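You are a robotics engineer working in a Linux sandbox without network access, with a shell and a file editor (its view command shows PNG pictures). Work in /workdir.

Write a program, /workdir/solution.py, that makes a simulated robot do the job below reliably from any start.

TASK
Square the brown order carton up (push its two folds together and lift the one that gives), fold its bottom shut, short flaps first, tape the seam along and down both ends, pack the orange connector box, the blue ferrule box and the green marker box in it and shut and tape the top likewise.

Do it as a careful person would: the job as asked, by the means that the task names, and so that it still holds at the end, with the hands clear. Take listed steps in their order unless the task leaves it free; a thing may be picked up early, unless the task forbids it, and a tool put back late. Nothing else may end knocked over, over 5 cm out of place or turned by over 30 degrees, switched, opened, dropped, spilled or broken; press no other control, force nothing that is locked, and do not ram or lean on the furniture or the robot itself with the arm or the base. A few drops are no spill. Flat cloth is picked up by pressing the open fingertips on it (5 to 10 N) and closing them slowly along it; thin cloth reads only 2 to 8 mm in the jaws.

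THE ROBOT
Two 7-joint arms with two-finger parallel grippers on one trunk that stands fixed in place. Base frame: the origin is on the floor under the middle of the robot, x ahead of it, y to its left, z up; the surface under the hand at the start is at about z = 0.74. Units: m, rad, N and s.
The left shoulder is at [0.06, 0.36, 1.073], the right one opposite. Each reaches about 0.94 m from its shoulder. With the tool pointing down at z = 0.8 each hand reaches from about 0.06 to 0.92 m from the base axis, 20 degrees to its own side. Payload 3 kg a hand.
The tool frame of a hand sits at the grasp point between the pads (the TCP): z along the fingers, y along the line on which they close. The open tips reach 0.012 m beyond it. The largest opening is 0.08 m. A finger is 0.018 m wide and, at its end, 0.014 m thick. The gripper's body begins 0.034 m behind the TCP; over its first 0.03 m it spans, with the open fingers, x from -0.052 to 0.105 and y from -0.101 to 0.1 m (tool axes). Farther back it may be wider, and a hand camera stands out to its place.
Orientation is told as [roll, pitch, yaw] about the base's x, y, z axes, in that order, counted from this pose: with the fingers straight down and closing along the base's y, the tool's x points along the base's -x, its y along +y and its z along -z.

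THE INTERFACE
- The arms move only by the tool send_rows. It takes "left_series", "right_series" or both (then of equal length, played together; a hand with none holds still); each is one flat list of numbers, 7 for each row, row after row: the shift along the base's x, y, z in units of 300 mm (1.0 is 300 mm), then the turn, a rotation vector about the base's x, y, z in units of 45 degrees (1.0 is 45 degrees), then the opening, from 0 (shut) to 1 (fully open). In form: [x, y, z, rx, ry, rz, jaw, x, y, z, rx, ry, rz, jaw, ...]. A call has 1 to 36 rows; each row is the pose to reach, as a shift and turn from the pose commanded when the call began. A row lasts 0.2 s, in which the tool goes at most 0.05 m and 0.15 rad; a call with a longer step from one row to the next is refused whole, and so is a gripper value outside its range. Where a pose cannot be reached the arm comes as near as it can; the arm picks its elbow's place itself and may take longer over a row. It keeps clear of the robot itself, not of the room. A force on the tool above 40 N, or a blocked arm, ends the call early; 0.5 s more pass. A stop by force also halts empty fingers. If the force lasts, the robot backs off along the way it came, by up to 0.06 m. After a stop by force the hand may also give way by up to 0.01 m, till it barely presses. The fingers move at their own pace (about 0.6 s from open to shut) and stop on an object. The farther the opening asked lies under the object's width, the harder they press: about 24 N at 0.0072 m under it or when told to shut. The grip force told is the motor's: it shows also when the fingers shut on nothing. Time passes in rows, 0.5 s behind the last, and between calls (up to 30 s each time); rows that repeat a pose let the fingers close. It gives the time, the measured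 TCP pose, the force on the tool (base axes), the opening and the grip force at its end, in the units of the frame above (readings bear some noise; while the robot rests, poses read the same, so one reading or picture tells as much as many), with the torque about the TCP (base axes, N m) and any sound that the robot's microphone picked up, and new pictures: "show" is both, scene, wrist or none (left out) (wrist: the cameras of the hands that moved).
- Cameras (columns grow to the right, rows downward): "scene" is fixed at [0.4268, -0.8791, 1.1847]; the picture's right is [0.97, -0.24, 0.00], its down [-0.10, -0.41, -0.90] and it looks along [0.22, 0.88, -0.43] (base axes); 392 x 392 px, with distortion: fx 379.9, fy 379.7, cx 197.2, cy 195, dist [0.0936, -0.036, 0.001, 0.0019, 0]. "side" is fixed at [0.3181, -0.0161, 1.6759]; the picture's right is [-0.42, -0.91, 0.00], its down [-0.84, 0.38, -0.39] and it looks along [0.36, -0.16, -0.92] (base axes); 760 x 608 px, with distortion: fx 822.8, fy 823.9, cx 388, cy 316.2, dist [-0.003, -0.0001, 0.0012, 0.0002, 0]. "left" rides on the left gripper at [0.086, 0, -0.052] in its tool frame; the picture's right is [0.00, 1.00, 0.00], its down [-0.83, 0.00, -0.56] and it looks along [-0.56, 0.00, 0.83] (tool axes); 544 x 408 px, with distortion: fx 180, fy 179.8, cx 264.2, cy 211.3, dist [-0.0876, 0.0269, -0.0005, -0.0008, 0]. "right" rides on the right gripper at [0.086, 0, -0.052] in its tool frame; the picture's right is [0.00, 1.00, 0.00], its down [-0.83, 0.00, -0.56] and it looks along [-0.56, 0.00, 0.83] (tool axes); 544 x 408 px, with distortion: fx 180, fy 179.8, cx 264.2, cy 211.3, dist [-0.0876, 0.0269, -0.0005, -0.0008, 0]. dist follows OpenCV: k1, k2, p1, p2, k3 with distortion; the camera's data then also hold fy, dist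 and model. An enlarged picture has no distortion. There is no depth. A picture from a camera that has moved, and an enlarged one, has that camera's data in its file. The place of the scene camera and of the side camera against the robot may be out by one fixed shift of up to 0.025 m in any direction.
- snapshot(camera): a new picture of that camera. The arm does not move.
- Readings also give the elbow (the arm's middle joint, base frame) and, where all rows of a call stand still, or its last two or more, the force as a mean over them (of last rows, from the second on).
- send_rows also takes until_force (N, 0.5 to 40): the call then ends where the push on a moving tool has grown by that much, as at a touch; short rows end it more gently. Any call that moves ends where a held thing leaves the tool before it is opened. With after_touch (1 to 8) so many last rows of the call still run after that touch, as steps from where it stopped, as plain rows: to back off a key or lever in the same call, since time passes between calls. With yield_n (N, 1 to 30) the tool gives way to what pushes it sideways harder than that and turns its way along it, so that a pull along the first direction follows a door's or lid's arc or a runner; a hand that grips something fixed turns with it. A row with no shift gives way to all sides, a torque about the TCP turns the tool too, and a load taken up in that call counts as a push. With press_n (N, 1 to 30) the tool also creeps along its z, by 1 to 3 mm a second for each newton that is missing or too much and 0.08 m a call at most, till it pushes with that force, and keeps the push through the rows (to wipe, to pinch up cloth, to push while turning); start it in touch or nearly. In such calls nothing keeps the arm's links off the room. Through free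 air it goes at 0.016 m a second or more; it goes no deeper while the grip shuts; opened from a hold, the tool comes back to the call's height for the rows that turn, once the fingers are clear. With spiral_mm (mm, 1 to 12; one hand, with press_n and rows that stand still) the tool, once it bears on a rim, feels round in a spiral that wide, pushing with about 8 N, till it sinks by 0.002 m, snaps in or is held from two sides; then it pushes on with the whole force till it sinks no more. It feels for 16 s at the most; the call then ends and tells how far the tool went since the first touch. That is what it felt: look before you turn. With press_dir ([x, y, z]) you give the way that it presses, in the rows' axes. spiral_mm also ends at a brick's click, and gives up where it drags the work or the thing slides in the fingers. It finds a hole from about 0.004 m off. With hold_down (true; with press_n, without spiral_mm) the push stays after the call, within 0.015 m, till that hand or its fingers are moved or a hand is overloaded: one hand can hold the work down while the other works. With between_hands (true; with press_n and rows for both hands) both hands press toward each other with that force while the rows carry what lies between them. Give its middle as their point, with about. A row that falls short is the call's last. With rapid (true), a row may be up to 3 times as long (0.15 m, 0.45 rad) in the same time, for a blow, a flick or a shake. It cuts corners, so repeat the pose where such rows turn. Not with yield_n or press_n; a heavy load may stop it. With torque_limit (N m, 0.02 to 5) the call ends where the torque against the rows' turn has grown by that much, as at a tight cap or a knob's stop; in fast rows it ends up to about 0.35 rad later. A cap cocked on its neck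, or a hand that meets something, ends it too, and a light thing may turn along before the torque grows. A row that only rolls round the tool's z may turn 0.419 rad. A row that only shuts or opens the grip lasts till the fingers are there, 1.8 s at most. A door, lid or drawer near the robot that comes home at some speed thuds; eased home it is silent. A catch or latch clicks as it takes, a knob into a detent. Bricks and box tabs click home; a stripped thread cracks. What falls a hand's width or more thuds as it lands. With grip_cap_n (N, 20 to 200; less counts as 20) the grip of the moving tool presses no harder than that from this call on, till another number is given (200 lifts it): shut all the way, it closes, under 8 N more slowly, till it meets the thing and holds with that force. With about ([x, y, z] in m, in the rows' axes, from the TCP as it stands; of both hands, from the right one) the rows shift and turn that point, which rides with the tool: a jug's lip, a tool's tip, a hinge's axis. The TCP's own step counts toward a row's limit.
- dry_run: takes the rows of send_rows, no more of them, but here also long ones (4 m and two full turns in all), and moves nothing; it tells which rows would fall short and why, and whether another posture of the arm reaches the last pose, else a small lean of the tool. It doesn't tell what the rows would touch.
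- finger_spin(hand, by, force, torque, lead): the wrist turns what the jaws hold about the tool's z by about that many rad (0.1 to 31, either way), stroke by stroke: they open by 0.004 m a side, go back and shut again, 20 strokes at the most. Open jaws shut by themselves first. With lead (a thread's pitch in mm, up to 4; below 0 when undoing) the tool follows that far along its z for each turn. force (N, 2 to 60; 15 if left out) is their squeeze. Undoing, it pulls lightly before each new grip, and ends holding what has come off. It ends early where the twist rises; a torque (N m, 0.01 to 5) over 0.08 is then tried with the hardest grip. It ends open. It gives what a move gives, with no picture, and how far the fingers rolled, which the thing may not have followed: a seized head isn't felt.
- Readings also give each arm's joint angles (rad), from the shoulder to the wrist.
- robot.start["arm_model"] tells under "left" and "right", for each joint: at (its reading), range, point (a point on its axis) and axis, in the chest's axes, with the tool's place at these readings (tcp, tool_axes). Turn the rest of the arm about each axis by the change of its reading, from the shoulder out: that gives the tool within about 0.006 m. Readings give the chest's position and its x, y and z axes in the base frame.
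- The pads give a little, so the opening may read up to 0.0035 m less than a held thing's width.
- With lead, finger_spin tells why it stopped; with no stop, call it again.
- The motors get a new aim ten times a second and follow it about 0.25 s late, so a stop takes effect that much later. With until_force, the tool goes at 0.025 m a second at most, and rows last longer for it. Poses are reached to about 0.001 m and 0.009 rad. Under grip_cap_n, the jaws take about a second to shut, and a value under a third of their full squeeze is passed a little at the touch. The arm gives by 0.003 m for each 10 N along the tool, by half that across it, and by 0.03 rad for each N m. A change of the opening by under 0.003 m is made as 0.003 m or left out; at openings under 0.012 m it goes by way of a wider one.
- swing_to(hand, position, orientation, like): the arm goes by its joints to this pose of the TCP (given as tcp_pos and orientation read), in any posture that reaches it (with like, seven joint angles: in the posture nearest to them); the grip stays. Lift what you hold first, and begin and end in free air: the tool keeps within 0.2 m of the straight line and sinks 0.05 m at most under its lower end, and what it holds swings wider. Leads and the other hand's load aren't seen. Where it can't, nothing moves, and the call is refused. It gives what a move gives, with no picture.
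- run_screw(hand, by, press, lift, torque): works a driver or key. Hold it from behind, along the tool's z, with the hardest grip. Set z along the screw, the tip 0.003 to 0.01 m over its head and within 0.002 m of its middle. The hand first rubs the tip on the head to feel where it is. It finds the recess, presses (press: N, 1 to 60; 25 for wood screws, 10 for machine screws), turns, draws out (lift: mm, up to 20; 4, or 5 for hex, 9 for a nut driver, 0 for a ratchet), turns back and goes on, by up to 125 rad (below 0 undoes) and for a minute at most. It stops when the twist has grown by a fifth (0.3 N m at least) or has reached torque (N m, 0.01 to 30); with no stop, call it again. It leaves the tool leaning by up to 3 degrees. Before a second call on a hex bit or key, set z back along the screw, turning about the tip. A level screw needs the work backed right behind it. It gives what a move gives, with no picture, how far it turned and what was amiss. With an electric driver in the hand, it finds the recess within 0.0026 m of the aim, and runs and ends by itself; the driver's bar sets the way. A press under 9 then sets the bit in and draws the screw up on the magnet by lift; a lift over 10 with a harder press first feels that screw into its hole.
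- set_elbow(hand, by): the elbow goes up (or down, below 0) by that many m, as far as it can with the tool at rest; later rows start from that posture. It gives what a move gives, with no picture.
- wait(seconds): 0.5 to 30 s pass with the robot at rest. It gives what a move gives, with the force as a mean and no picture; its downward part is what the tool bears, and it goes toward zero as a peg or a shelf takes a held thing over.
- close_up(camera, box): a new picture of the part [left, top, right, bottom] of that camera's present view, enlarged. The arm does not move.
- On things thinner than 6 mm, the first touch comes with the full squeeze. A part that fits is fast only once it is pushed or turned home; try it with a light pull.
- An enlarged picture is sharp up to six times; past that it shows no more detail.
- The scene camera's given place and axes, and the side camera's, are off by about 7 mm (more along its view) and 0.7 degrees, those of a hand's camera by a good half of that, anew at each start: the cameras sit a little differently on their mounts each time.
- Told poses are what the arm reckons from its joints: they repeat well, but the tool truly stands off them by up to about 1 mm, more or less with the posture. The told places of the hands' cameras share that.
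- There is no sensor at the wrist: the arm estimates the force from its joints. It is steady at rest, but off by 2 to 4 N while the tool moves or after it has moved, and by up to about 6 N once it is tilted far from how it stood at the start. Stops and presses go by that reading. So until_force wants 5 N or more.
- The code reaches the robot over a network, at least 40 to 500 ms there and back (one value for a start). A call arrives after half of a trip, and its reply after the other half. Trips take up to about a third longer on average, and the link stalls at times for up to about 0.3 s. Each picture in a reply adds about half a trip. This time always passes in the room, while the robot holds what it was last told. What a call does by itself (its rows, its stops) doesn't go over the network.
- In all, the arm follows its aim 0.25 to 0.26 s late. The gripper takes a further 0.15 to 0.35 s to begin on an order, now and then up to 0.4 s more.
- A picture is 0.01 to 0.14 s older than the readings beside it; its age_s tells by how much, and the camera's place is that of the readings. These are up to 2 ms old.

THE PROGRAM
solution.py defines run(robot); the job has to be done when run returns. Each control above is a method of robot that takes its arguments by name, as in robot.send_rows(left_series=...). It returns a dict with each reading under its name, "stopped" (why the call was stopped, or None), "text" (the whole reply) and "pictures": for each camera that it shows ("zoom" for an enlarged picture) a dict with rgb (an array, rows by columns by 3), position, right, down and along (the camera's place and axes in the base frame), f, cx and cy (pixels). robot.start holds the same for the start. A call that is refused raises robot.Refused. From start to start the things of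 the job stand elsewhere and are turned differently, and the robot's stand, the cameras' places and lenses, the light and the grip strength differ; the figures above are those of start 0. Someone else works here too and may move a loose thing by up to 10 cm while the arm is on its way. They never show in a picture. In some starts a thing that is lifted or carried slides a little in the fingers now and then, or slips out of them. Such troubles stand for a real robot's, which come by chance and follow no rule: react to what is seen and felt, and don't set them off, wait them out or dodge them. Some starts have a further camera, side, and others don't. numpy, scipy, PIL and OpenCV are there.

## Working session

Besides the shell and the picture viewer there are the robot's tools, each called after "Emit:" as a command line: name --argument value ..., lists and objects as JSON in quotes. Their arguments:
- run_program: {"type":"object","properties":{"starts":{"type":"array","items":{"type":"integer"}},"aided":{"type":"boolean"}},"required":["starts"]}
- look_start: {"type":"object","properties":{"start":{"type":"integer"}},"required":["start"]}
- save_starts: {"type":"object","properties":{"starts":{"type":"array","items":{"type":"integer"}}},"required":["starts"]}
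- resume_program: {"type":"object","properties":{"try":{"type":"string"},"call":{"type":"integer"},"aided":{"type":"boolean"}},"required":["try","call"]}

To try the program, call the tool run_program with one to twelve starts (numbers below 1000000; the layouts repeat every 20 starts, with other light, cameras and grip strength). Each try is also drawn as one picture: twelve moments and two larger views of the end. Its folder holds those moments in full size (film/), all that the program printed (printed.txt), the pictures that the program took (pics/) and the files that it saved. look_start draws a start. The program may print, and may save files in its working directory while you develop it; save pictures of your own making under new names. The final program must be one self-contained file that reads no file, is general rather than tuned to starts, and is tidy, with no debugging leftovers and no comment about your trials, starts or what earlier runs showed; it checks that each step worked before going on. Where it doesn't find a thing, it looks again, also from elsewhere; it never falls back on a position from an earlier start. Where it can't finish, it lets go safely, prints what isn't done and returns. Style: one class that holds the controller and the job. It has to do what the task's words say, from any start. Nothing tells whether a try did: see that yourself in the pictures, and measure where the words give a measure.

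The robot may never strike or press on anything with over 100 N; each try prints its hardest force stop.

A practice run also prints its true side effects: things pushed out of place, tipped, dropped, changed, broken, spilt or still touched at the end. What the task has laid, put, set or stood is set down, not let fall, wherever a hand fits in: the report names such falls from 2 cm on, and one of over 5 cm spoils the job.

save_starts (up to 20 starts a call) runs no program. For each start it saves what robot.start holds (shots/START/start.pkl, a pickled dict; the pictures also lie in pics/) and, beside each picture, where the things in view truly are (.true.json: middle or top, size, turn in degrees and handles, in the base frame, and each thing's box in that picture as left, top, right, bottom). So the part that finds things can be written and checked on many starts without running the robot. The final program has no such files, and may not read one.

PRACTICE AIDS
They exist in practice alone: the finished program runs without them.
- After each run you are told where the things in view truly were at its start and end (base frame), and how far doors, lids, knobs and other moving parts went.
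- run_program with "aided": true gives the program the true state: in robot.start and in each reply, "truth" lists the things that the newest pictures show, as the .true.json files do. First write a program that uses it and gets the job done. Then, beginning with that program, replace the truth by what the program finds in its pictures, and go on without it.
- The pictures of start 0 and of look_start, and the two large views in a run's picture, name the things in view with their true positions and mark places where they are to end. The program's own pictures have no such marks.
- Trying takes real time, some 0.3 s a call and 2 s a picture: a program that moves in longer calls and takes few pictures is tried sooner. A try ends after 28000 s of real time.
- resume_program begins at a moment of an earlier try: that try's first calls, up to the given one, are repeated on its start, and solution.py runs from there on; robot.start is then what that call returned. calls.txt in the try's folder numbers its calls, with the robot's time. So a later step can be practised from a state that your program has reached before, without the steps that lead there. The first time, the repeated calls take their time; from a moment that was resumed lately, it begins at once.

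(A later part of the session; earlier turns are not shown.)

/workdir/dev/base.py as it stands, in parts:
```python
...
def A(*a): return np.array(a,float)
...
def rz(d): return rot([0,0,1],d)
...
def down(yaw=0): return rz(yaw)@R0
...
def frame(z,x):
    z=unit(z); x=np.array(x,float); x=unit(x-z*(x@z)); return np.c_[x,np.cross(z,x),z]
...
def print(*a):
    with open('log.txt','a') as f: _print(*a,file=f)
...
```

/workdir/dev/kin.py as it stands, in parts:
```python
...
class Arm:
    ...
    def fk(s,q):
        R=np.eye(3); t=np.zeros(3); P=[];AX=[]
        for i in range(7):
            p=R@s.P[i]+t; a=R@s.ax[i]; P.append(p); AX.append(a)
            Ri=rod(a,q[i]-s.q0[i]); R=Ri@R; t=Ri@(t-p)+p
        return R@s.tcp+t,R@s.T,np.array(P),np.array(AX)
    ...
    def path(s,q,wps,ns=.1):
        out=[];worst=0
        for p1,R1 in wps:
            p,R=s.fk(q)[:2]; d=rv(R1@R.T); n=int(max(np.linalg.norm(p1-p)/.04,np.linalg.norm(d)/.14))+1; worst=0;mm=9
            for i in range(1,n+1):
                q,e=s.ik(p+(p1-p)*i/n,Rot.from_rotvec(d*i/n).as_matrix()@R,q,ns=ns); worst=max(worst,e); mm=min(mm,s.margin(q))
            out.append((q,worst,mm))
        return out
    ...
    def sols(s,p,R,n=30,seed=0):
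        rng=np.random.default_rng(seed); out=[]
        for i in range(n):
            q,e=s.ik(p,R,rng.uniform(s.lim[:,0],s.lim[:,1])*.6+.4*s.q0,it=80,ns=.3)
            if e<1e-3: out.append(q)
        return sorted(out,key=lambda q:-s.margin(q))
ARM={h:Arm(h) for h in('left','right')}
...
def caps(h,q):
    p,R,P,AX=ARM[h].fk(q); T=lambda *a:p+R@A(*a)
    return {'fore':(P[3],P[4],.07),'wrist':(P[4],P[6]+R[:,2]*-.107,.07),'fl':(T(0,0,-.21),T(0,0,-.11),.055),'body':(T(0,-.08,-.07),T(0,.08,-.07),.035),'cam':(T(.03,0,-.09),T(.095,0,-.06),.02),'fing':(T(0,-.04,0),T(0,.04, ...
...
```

View /workdir/m_side.png

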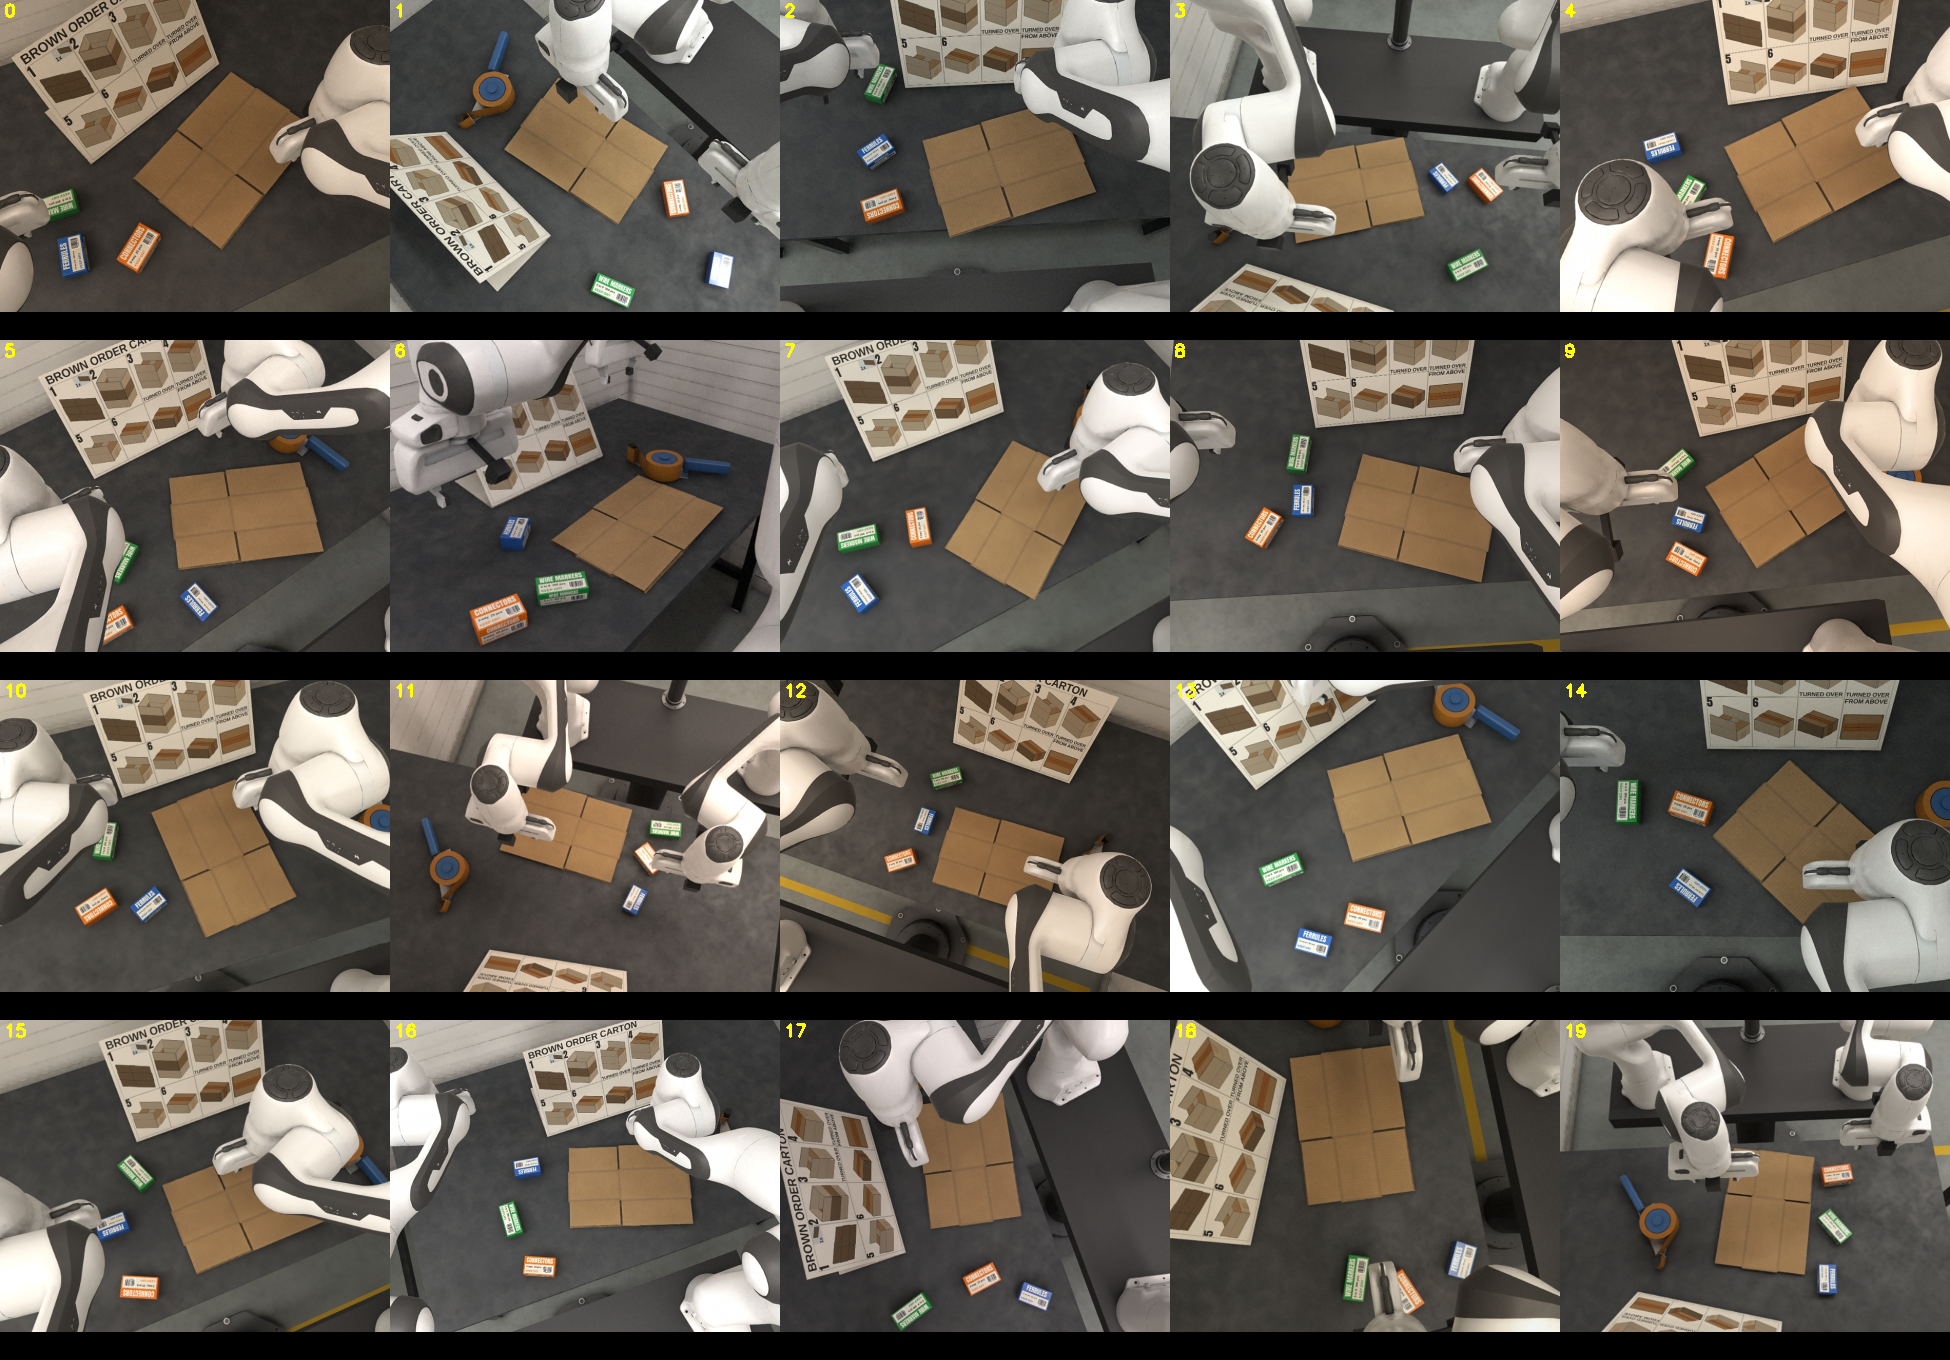

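```bash
cd /workdir && cat > dev/s1.py <<'E'
import warnings; warnings.simplefilter("ignore")
from kin import *
TABLE=.74
GRIP=A(-.040,-.017,-.002); ROLLER=A(.14,-.05,0); TG=frame([0,0,-1],[-1,0,0])
def lean(n,alpha,w=-Z,cam=-1):
    a=np.radians(alpha); return frame(n*np.sin(a)+w*np.cos(a),cam*(n*np.cos(a)-w*np.sin(a)))
def G(T,m,g,a,z):
    t=np.radians(g); nose=m*np.cos(t)+Z*np.sin(t); y=m*np.sin(t)-Z*np.cos(t); Rg=np.c_[nose,y,np.cross(nose,y)]
    return (T+m*a+Z*z+Rg@(GRIP-ROLLER),Rg@TG)
def leaf(p):
    d=9
    for x0,y1 in((.62,.03),(.70,.16)):
        h=p[2]-TABLE; a=(x0+.5*h-p[0])/1.118; 
        if h>.265: a=np.hypot(max(0,x0+.133-p[0]),h-.265) if x0+.133-p[0]<2*(h-.265) else a
        b=p[1]-y1
        d=min(d,np.hypot(a,b) if a>0 and b>0 else max(a,b))
    return d
def balls(h,q,gun):
    out=[]
    for k,(a,b,r) in caps(h,q).items(): out+=[(a+(b-a)*t,r,k) for t in np.linspace(0,1,5)]
    if gun:
        p,R=ARM[h].fk(q)[:2]; Rg=R@TG.T
        out+=[(p+Rg@(A(*c)-GRIP),r,k) for c,r,k in(((.033,.01,0),.058,'roll'),((-.14,-.017,0),.02,'handle'),((-.09,-.017,0),.02,'handle'))]
    return out
for psi in(20,30,45,55):
  for cx,cy in((.47,.05),(.47,.12),(.45,.0),(.45,.08)):
    m=rz(-psi)@A(-1,0,0); n=np.cross(m,Z); T=A(cx,cy,TABLE+.184); res=[]
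    for top in(.184,.107):
        T[2]=TABLE+top
        q=ARM['right'].q0.copy()
        way=[(A(.5,-.3,1.05),down(0)),(G(T,m,-35,-.2,.05)[0]-n*.1,G(T,m,-35,0,0)[1]),G(T,m,-35,-.135,-.05),G(T,m,-35,-.125,-.02),G(T,m,-60,-.11,.02),G(T,m,-65,0,.01),G(T,m,-65,.11,.01),G(T,m,-150,.125,-.01),G(T,m,-150,.125,-.055),G(T,m,-130,.125,-.055)]
        out=ARM['right'].path(q,way)
        Rl=lean(-m,25,cam=1); ql1=ARM['left'].path(ARM['left'].q0.copy(),[(T+m*.08+Z*.012,Rl)])[0]
        ql2=ARM['left'].path(ql1[0],[(T+n*.075+Z*.01,lean(-n,45))])[0]
        lc=min((leaf(p)-r,k) for o in out[2:] for p,r,k in balls('right',o[0],1))
        def cl(qr,ql): return min((np.linalg.norm(p-p2)-r-r2,k+'/'+k2) for p,r,k in balls('right',qr,1) for p2,r2,k2 in balls('left',ql,0)+[(A(.06,.36,z),.09,'base') for z in(.9,1,1.1)]+[(A(-.03,0,z),.03,'mast') for z in(.9,1,1.1)])
        c1=min(cl(o[0],ql1[0]) for o in out[2:5]); c2=min(cl(o[0],ql2[0]) for o in out[5:])
        tb=min(p[2]-r-TABLE for o in out[2:] for p,r,k in balls('right',o[0],1))
        res.append('leaf %.3f %s margin %.2f@%d err %.3f L %.2f %.2f gaps %.3f %s %.3f %s tb %.3f'%(*lc,min(o[2] for o in out),np.argmin([o[2] for o in out]),max(o[1] for o in out),ql1[2],ql2[2],*c1,*c2,tb))
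    print(psi,cx,cy,res[0]); print('            ',res[1])
E
cd dev && python3 s1.py
```

```text
20 0.47 0.05 leaf -0.107 body margin 0.00@8 err 0.042 L 0.00 0.00 gaps 0.164 roll/cam -0.009 roll/body tb 0.088
             leaf -0.142 body margin 0.00@7 err 0.000 L 0.00 0.00 gaps 0.158 body/cam -0.010 roll/body tb 0.011
20 0.47 0.12 leaf -0.107 body margin 0.00@7 err 0.050 L 0.03 0.01 gaps 0.163 roll/cam 0.004 roll/body tb 0.088
             leaf -0.128 body margin 0.00@7 err 0.000 L 0.03 0.04 gaps 0.158 body/cam 0.003 roll/body tb 0.011
20 0.45 0.0 leaf -0.089 body margin 0.00@7 err 0.027 L 0.00 0.01 gaps 0.159 roll/cam -0.004 roll/body tb 0.088
             leaf -0.124 body margin 0.00@7 err 0.000 L 0.00 0.00 gaps 0.158 body/cam -0.069 roll/fl tb 0.011
20 0.45 0.08 leaf -0.089 body margin 0.00@7 err 0.051 L 0.01 0.00 gaps 0.163 roll/cam 0.003 roll/body tb 0.088
             leaf -0.124 body margin 0.00@7 err 0.000 L 0.01 0.00 gaps 0.157 body/cam -0.048 roll/fl tb 0.011
30 0.47 0.05 leaf -0.075 body margin 0.02@7 err 0.108 L 0.05 0.01 gaps 0.164 roll/cam -0.023 roll/body tb 0.088
             leaf -0.109 body margin 0.00@7 err 0.000 L 0.00 0.01 gaps 0.157 body/cam -0.005 roll/body tb 0.011
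30 0.47 0.12 leaf -0.075 body margin 0.01@9 err 0.109 L 0.01 0.01 gaps 0.158 roll/cam -0.064 roll/wrist tb 0.088
             leaf -0.109 body margin 0.01@7 err 0.010 L 0.22 0.01 gaps 0.157 body/cam -0.013 roll/body tb 0.011
30 0.45 0.0 leaf -0.057 body margin 0.00@7 err 0.069 L 0.01 0.00 gaps 0.166 roll/cam -0.082 roll/fl tb 0.088
             leaf -0.091 body margin 0.00@7 err 0.000 L 0.03 0.06 gaps 0.158 body/cam -0.010 roll/body tb 0.011
30 0.45 0.08 leaf -0.057 body margin 0.04@9 err 0.162 L 0.04 0.01 gaps 0.165 roll/cam -0.024 roll/fl tb 0.088
             leaf -0.091 body margin 0.00@7 err 0.003 L 0.19 0.06 gaps 0.157 body/cam -0.008 roll/body tb 0.011
45 0.47 0.05 leaf -0.013 roll margin 0.00@1 err 0.081 L 0.00 0.00 gaps 0.159 roll/cam -0.041 handle/fore tb 0.103
             leaf -0.050 handle margin 0.00@7 err 0.116 L 0.34 0.02 gaps 0.164 roll/cam -0.057 handle/fore tb 0.038
45 0.47 0.12 leaf -0.012 roll margin 0.00@1 err 0.081 L 0.06 0.03 gaps 0.160 roll/cam -0.071 fore/fore tb 0.108
             leaf -0.051 handle margin 0.00@2 err 0.165 L 0.27 0.06 gaps 0.165 roll/cam -0.062 roll/wrist tb 0.052
45 0.45 0.0 leaf 0.006 roll margin 0.00@1 err 0.042 L 0.02 0.02 gaps 0.158 body/cam -0.075 body/fore tb 0.104
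             leaf -0.038 roll margin 0.00@2 err 0.186 L 0.24 0.01 gaps 0.168 roll/cam -0.032 fore/mast tb -0.004
45 0.45 0.08 leaf 0.007 handle margin 0.00@7 err 0.061 L 0.01 0.00 gaps 0.160 roll/cam -0.050 roll/fore tb 0.109
             leaf -0.033 handle margin 0.01@1 err 0.151 L 0.27 0.02 gaps 0.165 roll/cam 0.015 roll/fl tb 0.048
55 0.47 0.05 leaf 0.025 roll margin 0.01@6 err 0.062 L 0.11 0.05 gaps 0.161 roll/cam -0.073 roll/fore tb 0.113
             leaf -0.009 handle margin 0.01@7 err 0.141 L 0.37 0.03 gaps 0.167 roll/cam -0.072 cam/fore tb 0.052
55 0.47 0.12 leaf 0.027 roll margin 0.01@6 err 0.221 L 0.19 0.01 gaps 0.162 roll/cam -0.064 handle/fore tb 0.118
             leaf -0.025 roll margin 0.00@4 err 0.158 L 0.30 0.00 gaps -0.035 fore/mast -0.058 fore/mast tb 0.011
55 0.45 0.0 leaf 0.043 roll margin 0.00@4 err 0.058 L 0.00 0.00 gaps 0.160 roll/cam -0.064 body/fore tb 0.111
             leaf 0.013 handle margin 0.00@7 err 0.116 L 0.38 0.05 gaps 0.167 roll/cam -0.053 handle/fore tb 0.053
55 0.45 0.08 leaf 0.046 roll margin 0.02@2 err 0.075 L 0.18 0.02 gaps 0.161 roll/cam -0.120 fore/fore tb 0.120
             leaf 0.013 handle margin 0.00@7 err 0.163 L 0.30 0.03 gaps 0.167 roll/cam -0.066 cam/fore tb 0.070
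```

```bash
cd /workdir/dev && sed -n '1,/^for psi/p' s1.py | head -n -1 > s0.py && cat > s2.py <<'E'
from s0 import *
print(ARM['right'].lim.T)
for psi,cx,cy in((90,.48,-.08),(90,.52,-.08),(90,.52,-.15),(80,.49,-.08),(70,.48,-.05)):
    m=rz(-psi)@A(-1,0,0); n=np.cross(m,Z); T=A(cx,cy,TABLE+.184)
    for top in(.184,.107):
        T[2]=TABLE+top
        way=[G(T,m,-35,-.135,-.05),G(T,m,-35,-.125,-.02),G(T,m,-60,-.11,.02),G(T,m,-65,0,.01),G(T,m,-65,.10,.01),G(T,m,-110,.10,.01),G(T,m,-150,.11,.01),G(T,m,-150,.125,-.055),G(T,m,-130,.125,-.055)]
        best=[]
        for q in ARM['right'].sols(*way[0],n=14)[:8]:
            out=ARM['right'].path(q,way,ns=.3)
            best.append((min(o[2] for o in out)-10*max(o[1] for o in out),q,out))
        if not best: print(psi,cx,cy,top,'none'); continue
        sc,q,out=max(best,key=lambda b:b[0])
        lc=min((leaf(p)-r,k) for o in out for p,r,k in balls('right',o[0],1)); tb=min((p[2]-r-TABLE,k) for o in out for p,r,k in balls('right',o[0],1))
        print(psi,cx,cy,top,'score %.2f leaf %.3f %s tb %.3f %s'%(sc,*lc,*tb),np.round([o[2] for o in out],2)); print('     ',out[0][0].round(2),out[3][0].round(2),out[7][0].round(2))
E
python3 s2.py
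```

```text
[[-2.8623 -1.7279 -2.8623  0.1047 -2.8623 -0.576  -3.6477]
 [ 2.8623  1.7279  2.8623  3.0369  2.8623  3.1241  2.0769]]
90 0.48 -0.08 0.184 none
90 0.48 -0.08 0.107 none
90 0.52 -0.08 0.184 none
90 0.52 -0.08 0.107 score -0.35 leaf 0.062 roll tb 0.011 roll [0.04 0.07 0.02 0.01 0.   0.   0.   0.   0.  ]
      [-1.01  0.48  0.74  2.82  2.82  1.51  0.65] [-1.37  1.68  1.3   2.84  2.86  1.48 -1.16] [-0.05  1.72  1.29  1.93  2.86  1.9  -2.44]
90 0.52 -0.15 0.184 score -0.76 leaf 0.097 roll tb 0.088 roll [0.05 0.01 0.   0.   0.   0.01 0.09 0.02 0.09]
      [-0.51  0.02  0.19  2.86  2.81  1.32  1.04] [-0.71 -0.78  0.95  2.73  2.86  0.57  1.27] [-1.2  -1.48  1.98  1.6   2.27 -0.55  1.39]
90 0.52 -0.15 0.107 score -0.17 leaf 0.062 roll tb 0.011 roll [0.26 0.17 0.   0.   0.   0.   0.   0.   0.  ]
      [-1.22  0.49  0.73  2.76  2.6   1.4   0.69] [-1.66  1.65  1.3   2.88  2.86  1.23 -1.14] [-0.24  1.73  1.27  2.14  2.86  1.93 -2.46]
80 0.49 -0.08 0.184 score -0.73 leaf 0.084 roll tb 0.088 roll [0.06 0.04 0.   0.   0.   0.   0.13 0.06 0.13]
      [-0.05  0.05 -0.11  2.82  2.8   1.31  1.06] [-0.59 -0.76  0.98  2.71  2.86  0.6   1.27] [-1.04 -1.5   1.97  1.62  2.25 -0.52  1.43]
80 0.49 -0.08 0.107 score -0.21 leaf 0.049 roll tb 0.011 roll [0.14 0.08 0.01 0.   0.   0.   0.   0.   0.  ]
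      [-0.51  0.37  0.28  2.74  2.72  1.49  0.89] [-1.5   1.68  1.3   2.84  2.86  1.18 -1.17] [-0.1   1.72  1.27  2.14  2.86  1.9  -2.46]
70 0.48 -0.05 0.184 score -0.55 leaf 0.054 roll tb 0.088 roll [0.25 0.18 0.   0.   0.   0.   0.08 0.07 0.01]
      [-0.98  0.22  0.85  2.66  2.62  1.2   0.98] [-0.6  -0.65  1.02  2.68  2.86  0.74  1.22] [-0.8  -1.66  1.85  1.79  2.31 -0.3   1.52]
70 0.48 -0.05 0.107 score -0.53 leaf 0.020 roll tb 0.011 roll [0.38 0.31 0.   0.   0.   0.   0.   0.   0.  ]
      [-1.    0.6   0.76  2.57  2.48  1.23  0.72] [ 1.71 -1.72 -1.82  2.74  2.86  0.98 -1.17] [ 2.84 -1.73 -1.89  2.36  2.83  1.65 -2.51]
```

```bash
cd /workdir; ls; ls dev; ls runs | tail -10; cat dev/base.py; cat mk.sh; cat lgs; cat vw
```

```text
__pycache__
dev
lg
lgs
m.py
m_scene.png
m_side.png
mk.sh
mont.py
pics
rect.py
runs
shots
solution.py
start0
summ.py
v.png
v2.png
vw
base.py
e1.py
e2.py
e2_keep.py
g1.py
kin.py
lay.py
mock.py
p1.py
p1t.py
p2.py
p3.py
p4.py
p5.py
p6.py
p7.py
p8.py
p9.py
replay.py
s0.py
s1.py
s2.py
t1.py
t2.py
t3.py
029_start12
030_start12
031_start12
032_start12
033_start12
034_start32
034_start38
035_start32
035_start38
036_start32
import numpy as np, cv2, json, pickle, os, time
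from scipy.spatial.transform import Rotation as Rot, Slerp
R0=np.diag([-1.,1.,-1.])
Z=np.array([0,0,1.])
def A(*a): return np.array(a,float)
def rot(ax,deg): return Rot.from_rotvec(np.array(ax,float)/np.linalg.norm(ax)*np.radians(deg)).as_matrix()
def rz(d): return rot([0,0,1],d)
def ry(d): return rot([0,1,0],d)
def rx(d): return rot([1,0,0],d)
def down(yaw=0): return rz(yaw)@R0
def unit(v): v=np.array(v,float); return v/np.linalg.norm(v)
def frame(z,x):
    z=unit(z); x=np.array(x,float); x=unit(x-z*(x@z)); return np.c_[x,np.cross(z,x),z]
def rv(R): return Rot.from_matrix(R).as_rotvec()
np.set_printoptions(precision=4,suppress=True,linewidth=160)
_print=print
def print(*a):
    with open('log.txt','a') as f: _print(*a,file=f)
class Slip(Exception): pass
class Bot:
    def __init__(s,robot):
        s.t0=time.time(); s.strict=True; s.r=robot; s.last=robot.start; s.n=0; s.truth={}
        s.p={};s.R={};s.j={}
        s.take(robot.start)
        for h in('left','right'):
            s.sync(h); s.j[h]=1.0 if s.last[h+'_grip_width']>0.079 and s.last[h+'_grasp_force']<2 else (0. if s.last[h+'_grasp_force']>2 else s.last[h+'_grip_width']/0.08)
    def take(s,r):
        if 'left_tcp_pos' in r: s.last=r
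        for t in r.get('truth') or []: s.truth[t['name'].replace('brown order ','')]=dict(t,n=s.n)
        return r
    def pos(s,h): return np.array(s.last[h+'_tcp_pos'])
    def ori(s,h): return Rot.from_euler('xyz',s.last[h+'_orientation']).as_matrix()@R0
    def F(s,h): return np.array(s.last[h+'_contact_force'])
    def q(s,h): return np.array(s.last[h+'_joint angles'])
    def sync(s,h): s.p[h]=s.pos(h); s.R[h]=s.ori(h)
    def interp(s,h,wps,step,astep):
        out=[];p,R,j=s.p[h],s.R[h],s.j[h]
        for w in wps:
            p1=p if w[0] is None else np.array(w[0],float); R1=R if len(w)<2 or w[1] is None else w[1]; j1=j if len(w)<3 or w[2] is None else w[2]
            d=rv(R1@R.T); n=max(1,int(np.ceil(max(np.linalg.norm(p1-p)/step,np.linalg.norm(d)/astep)-1e-6)))
            if len(w)>3: n=max(n,w[3])
            for i in range(1,n+1): out.append((p+(p1-p)*i/n,Rot.from_rotvec(d*i/n).as_matrix()@R,j1))
            p,R,j=p1,R1,j1
        return out
    def rows(s,rows,**kw):
        n=max(len(v) for v in rows.values())
        rows={h:v+[v[-1]]*(n-len(v)) for h,v in rows.items()}
        i=0
        while i<n:
            k=min(36,n-i)
            while True:
                big=max(np.linalg.norm(rv(v[m][1]@s.R[h].T)) for h,v in rows.items() for m in range(i,i+k))
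                if big<2.9 or k==1: break
                k-=1
            a={}
            for h,v in rows.items():
                a[h+'_series']=[float(x) for (p,R,j) in v[i:i+k] for x in (*((p-s.p[h])/0.3),*(rv(R@s.R[h].T)/(np.pi/4)),j)]
            r=s.take(s.r.send_rows(**a,**kw)); s.n+=1
            for h,v in rows.items(): s.p[h],s.R[h],s.j[h]=v[i+k-1]
            for h in rows:
                if h+' hand out of reach' in r['text']:
                    print('  REACH',[l for l in r['text'].split('\n') if 'out of reach' in l])
                    for g in rows: s.sync(g)
            if r['stopped']:
                print('  stop:',r['stopped'][:90])
                for h in rows: s.sync(h)
                if 'left the tool' in r['stopped']: raise Slip()
                if 'as was asked' not in r['stopped'] and s.strict: s.st('ABORT'); s.snap('scene','abort'); raise RuntimeError('stop')
                return r
            i+=k
        return r
    def go(s,h,*wps,step=0.04,astep=0.14,**kw):
        return s.rows({h:s.interp(h,wps,step,astep)},**kw)
    def go2(s,L,Rr,step=0.04,astep=0.14,**kw):
        return s.rows({'left':s.interp('left',L,step,astep),'right':s.interp('right',Rr,step,astep)},**kw)
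    def jaw(s,h,j,**kw): return s.rows({h:[(s.p[h],s.R[h],j)]},**kw)
    def swing(s,h,p,R,like=None):
        kw={} if like is None else {'like':[float(x) for x in like]}
        r=s.take(s.r.swing_to(hand=h,position=[float(x) for x in p],orientation=[float(x) for x in Rot.from_matrix(R@R0.T).as_euler('xyz')],**kw)); s.n+=1; s.sync(h); return r
    def snap(s,cam,name=None,box=None):
        r=s.take(s.r.snapshot(camera=cam) if box is None else s.r.close_up(camera=cam,box=[int(x) for x in box])); s.n+=1
        p=r['pictures'][cam if box is None else 'zoom']
        if name:
            cv2.imwrite(name+'.png',p['rgb'][:,:,::-1]); pickle.dump((p,dict(s.truth)),open(name+'.pkl','wb'))
        return p
    def st(s,tag,*hs):
        print(tag,'#%d t%.0f/%.0f'%(s.n,s.last['t'],time.time()-s.t0),' | '.join('%s p%s e%s F%s M%s w%.4f g%.0f'%(h[0],s.pos(h),np.round((s.pos(h)-s.p[h])*1000,1),np.round(s.F(h),1),np.round(s.last[h+'_moment'],2),s.last[h+'_grip_width'],s.last[h+'_grasp_force']) for h in hs or('left','right')), [l for l in s.last['text'].split('\n') if not l.startswith(('left_','right_','t:','chest')) and 'joints allow' not in l and 'stop' not in l] or '')
    def angles(s):
        return ' '.join('%s=%.0f'%(''.join(w[0] if w!='back' else 'k' for w in n.split()[1:]),t['now']) for n,t in sorted(s.truth.items()) if 'now' in t)
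def proj(p,X):
    X=np.atleast_2d(X)-p['position']; c=np.c_[X@p['right'],X@p['down'],X@p['along']]
    x,y=c[:,0]/c[:,2],c[:,1]/c[:,2]
    if 'dist' in p:
        k1,k2,p1,p2,k3=p['dist']; r2=x*x+y*y; k=1+k1*r2+k2*r2*r2+k3*r2**3
        x,y=x*k+2*p1*x*y+p2*(r2+2*x*x),y*k+p1*(r2+2*y*y)+2*p2*x*y
    return np.c_[p['f']*x+p['cx'],p.get('fy',p['f'])*y+p['cy']]
def boxfor(p,X,m=5):
    u=proj(p,X); h,w=p['rgb'].shape[:2]
    return [max(0,u[:,0].min()-m),max(0,u[:,1].min()-m),min(w,u[:,0].max()+m),min(h,u[:,1].max()+m)]
def cube(c,r): return np.array(c)+np.array([[a,b,d] for a in(-1,1) for b in(-1,1) for d in(-1,1)])*r
CAM=A(0.086,0,-0.052); CAMDIR=A(-0.56,0,0.83)
def lookpose(target,dirn,dist,up):
    "tool pose such that camera looks along dirn at target; up = rough direction of tool x"
    Rc=frame(dirn,up); T=frame(CAMDIR,[1,0,0]); R=Rc@T.T
    return np.array(target)-unit(dirn)*dist-R@CAM,R
#!/bin/bash
# usage: [R="'012_start18',13"] mk.sh files...
cd /workdir; (cat "$@"; echo "RESUME=(${R})"; cat dev/replay.py) > solution.py; python3 -m py_compile solution.py
#!/bin/bash
d=$(ls -d /workdir/runs/$(ls /workdir/runs | tail -1 | cut -d_ -f1)_start${S:-*})
for x in $d; do echo $x; awk '/======== live/{n=0;delete a} {a[n++]=$0} END{for(i=0;i<n;i++)print a[i]}' $x/log.txt | sed 's/e\[0. 0. 0.\]//g; s/w0.0[78].. g.//g; s/kw=[0-9]*//; s/rw=[0-9]*//; s/[a-z]*=-\?0 //g; s/  */ /g; s/\[ /[/g; s/ \]/]/g; s/ t[0-9]*\/[0-9]*//' | sed "${M:-s/ M\[[^]]*\]//g}" | cut -c1-${1:-200} | tail -${2:-200}; done
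#!/bin/bash
# vw cols w h glob...
n=$(ls /workdir/runs | tail -1 | cut -d_ -f1); rm -f /workdir/v.png; c=$1;w=$2;h=$3; shift 3; python3 /workdir/m.py /workdir/v.png $c $w $h $(for d in /workdir/runs/${n}_start${S:-*}; do for g in "$@"; do ls $d/$g 2>/dev/null; done; done)
```

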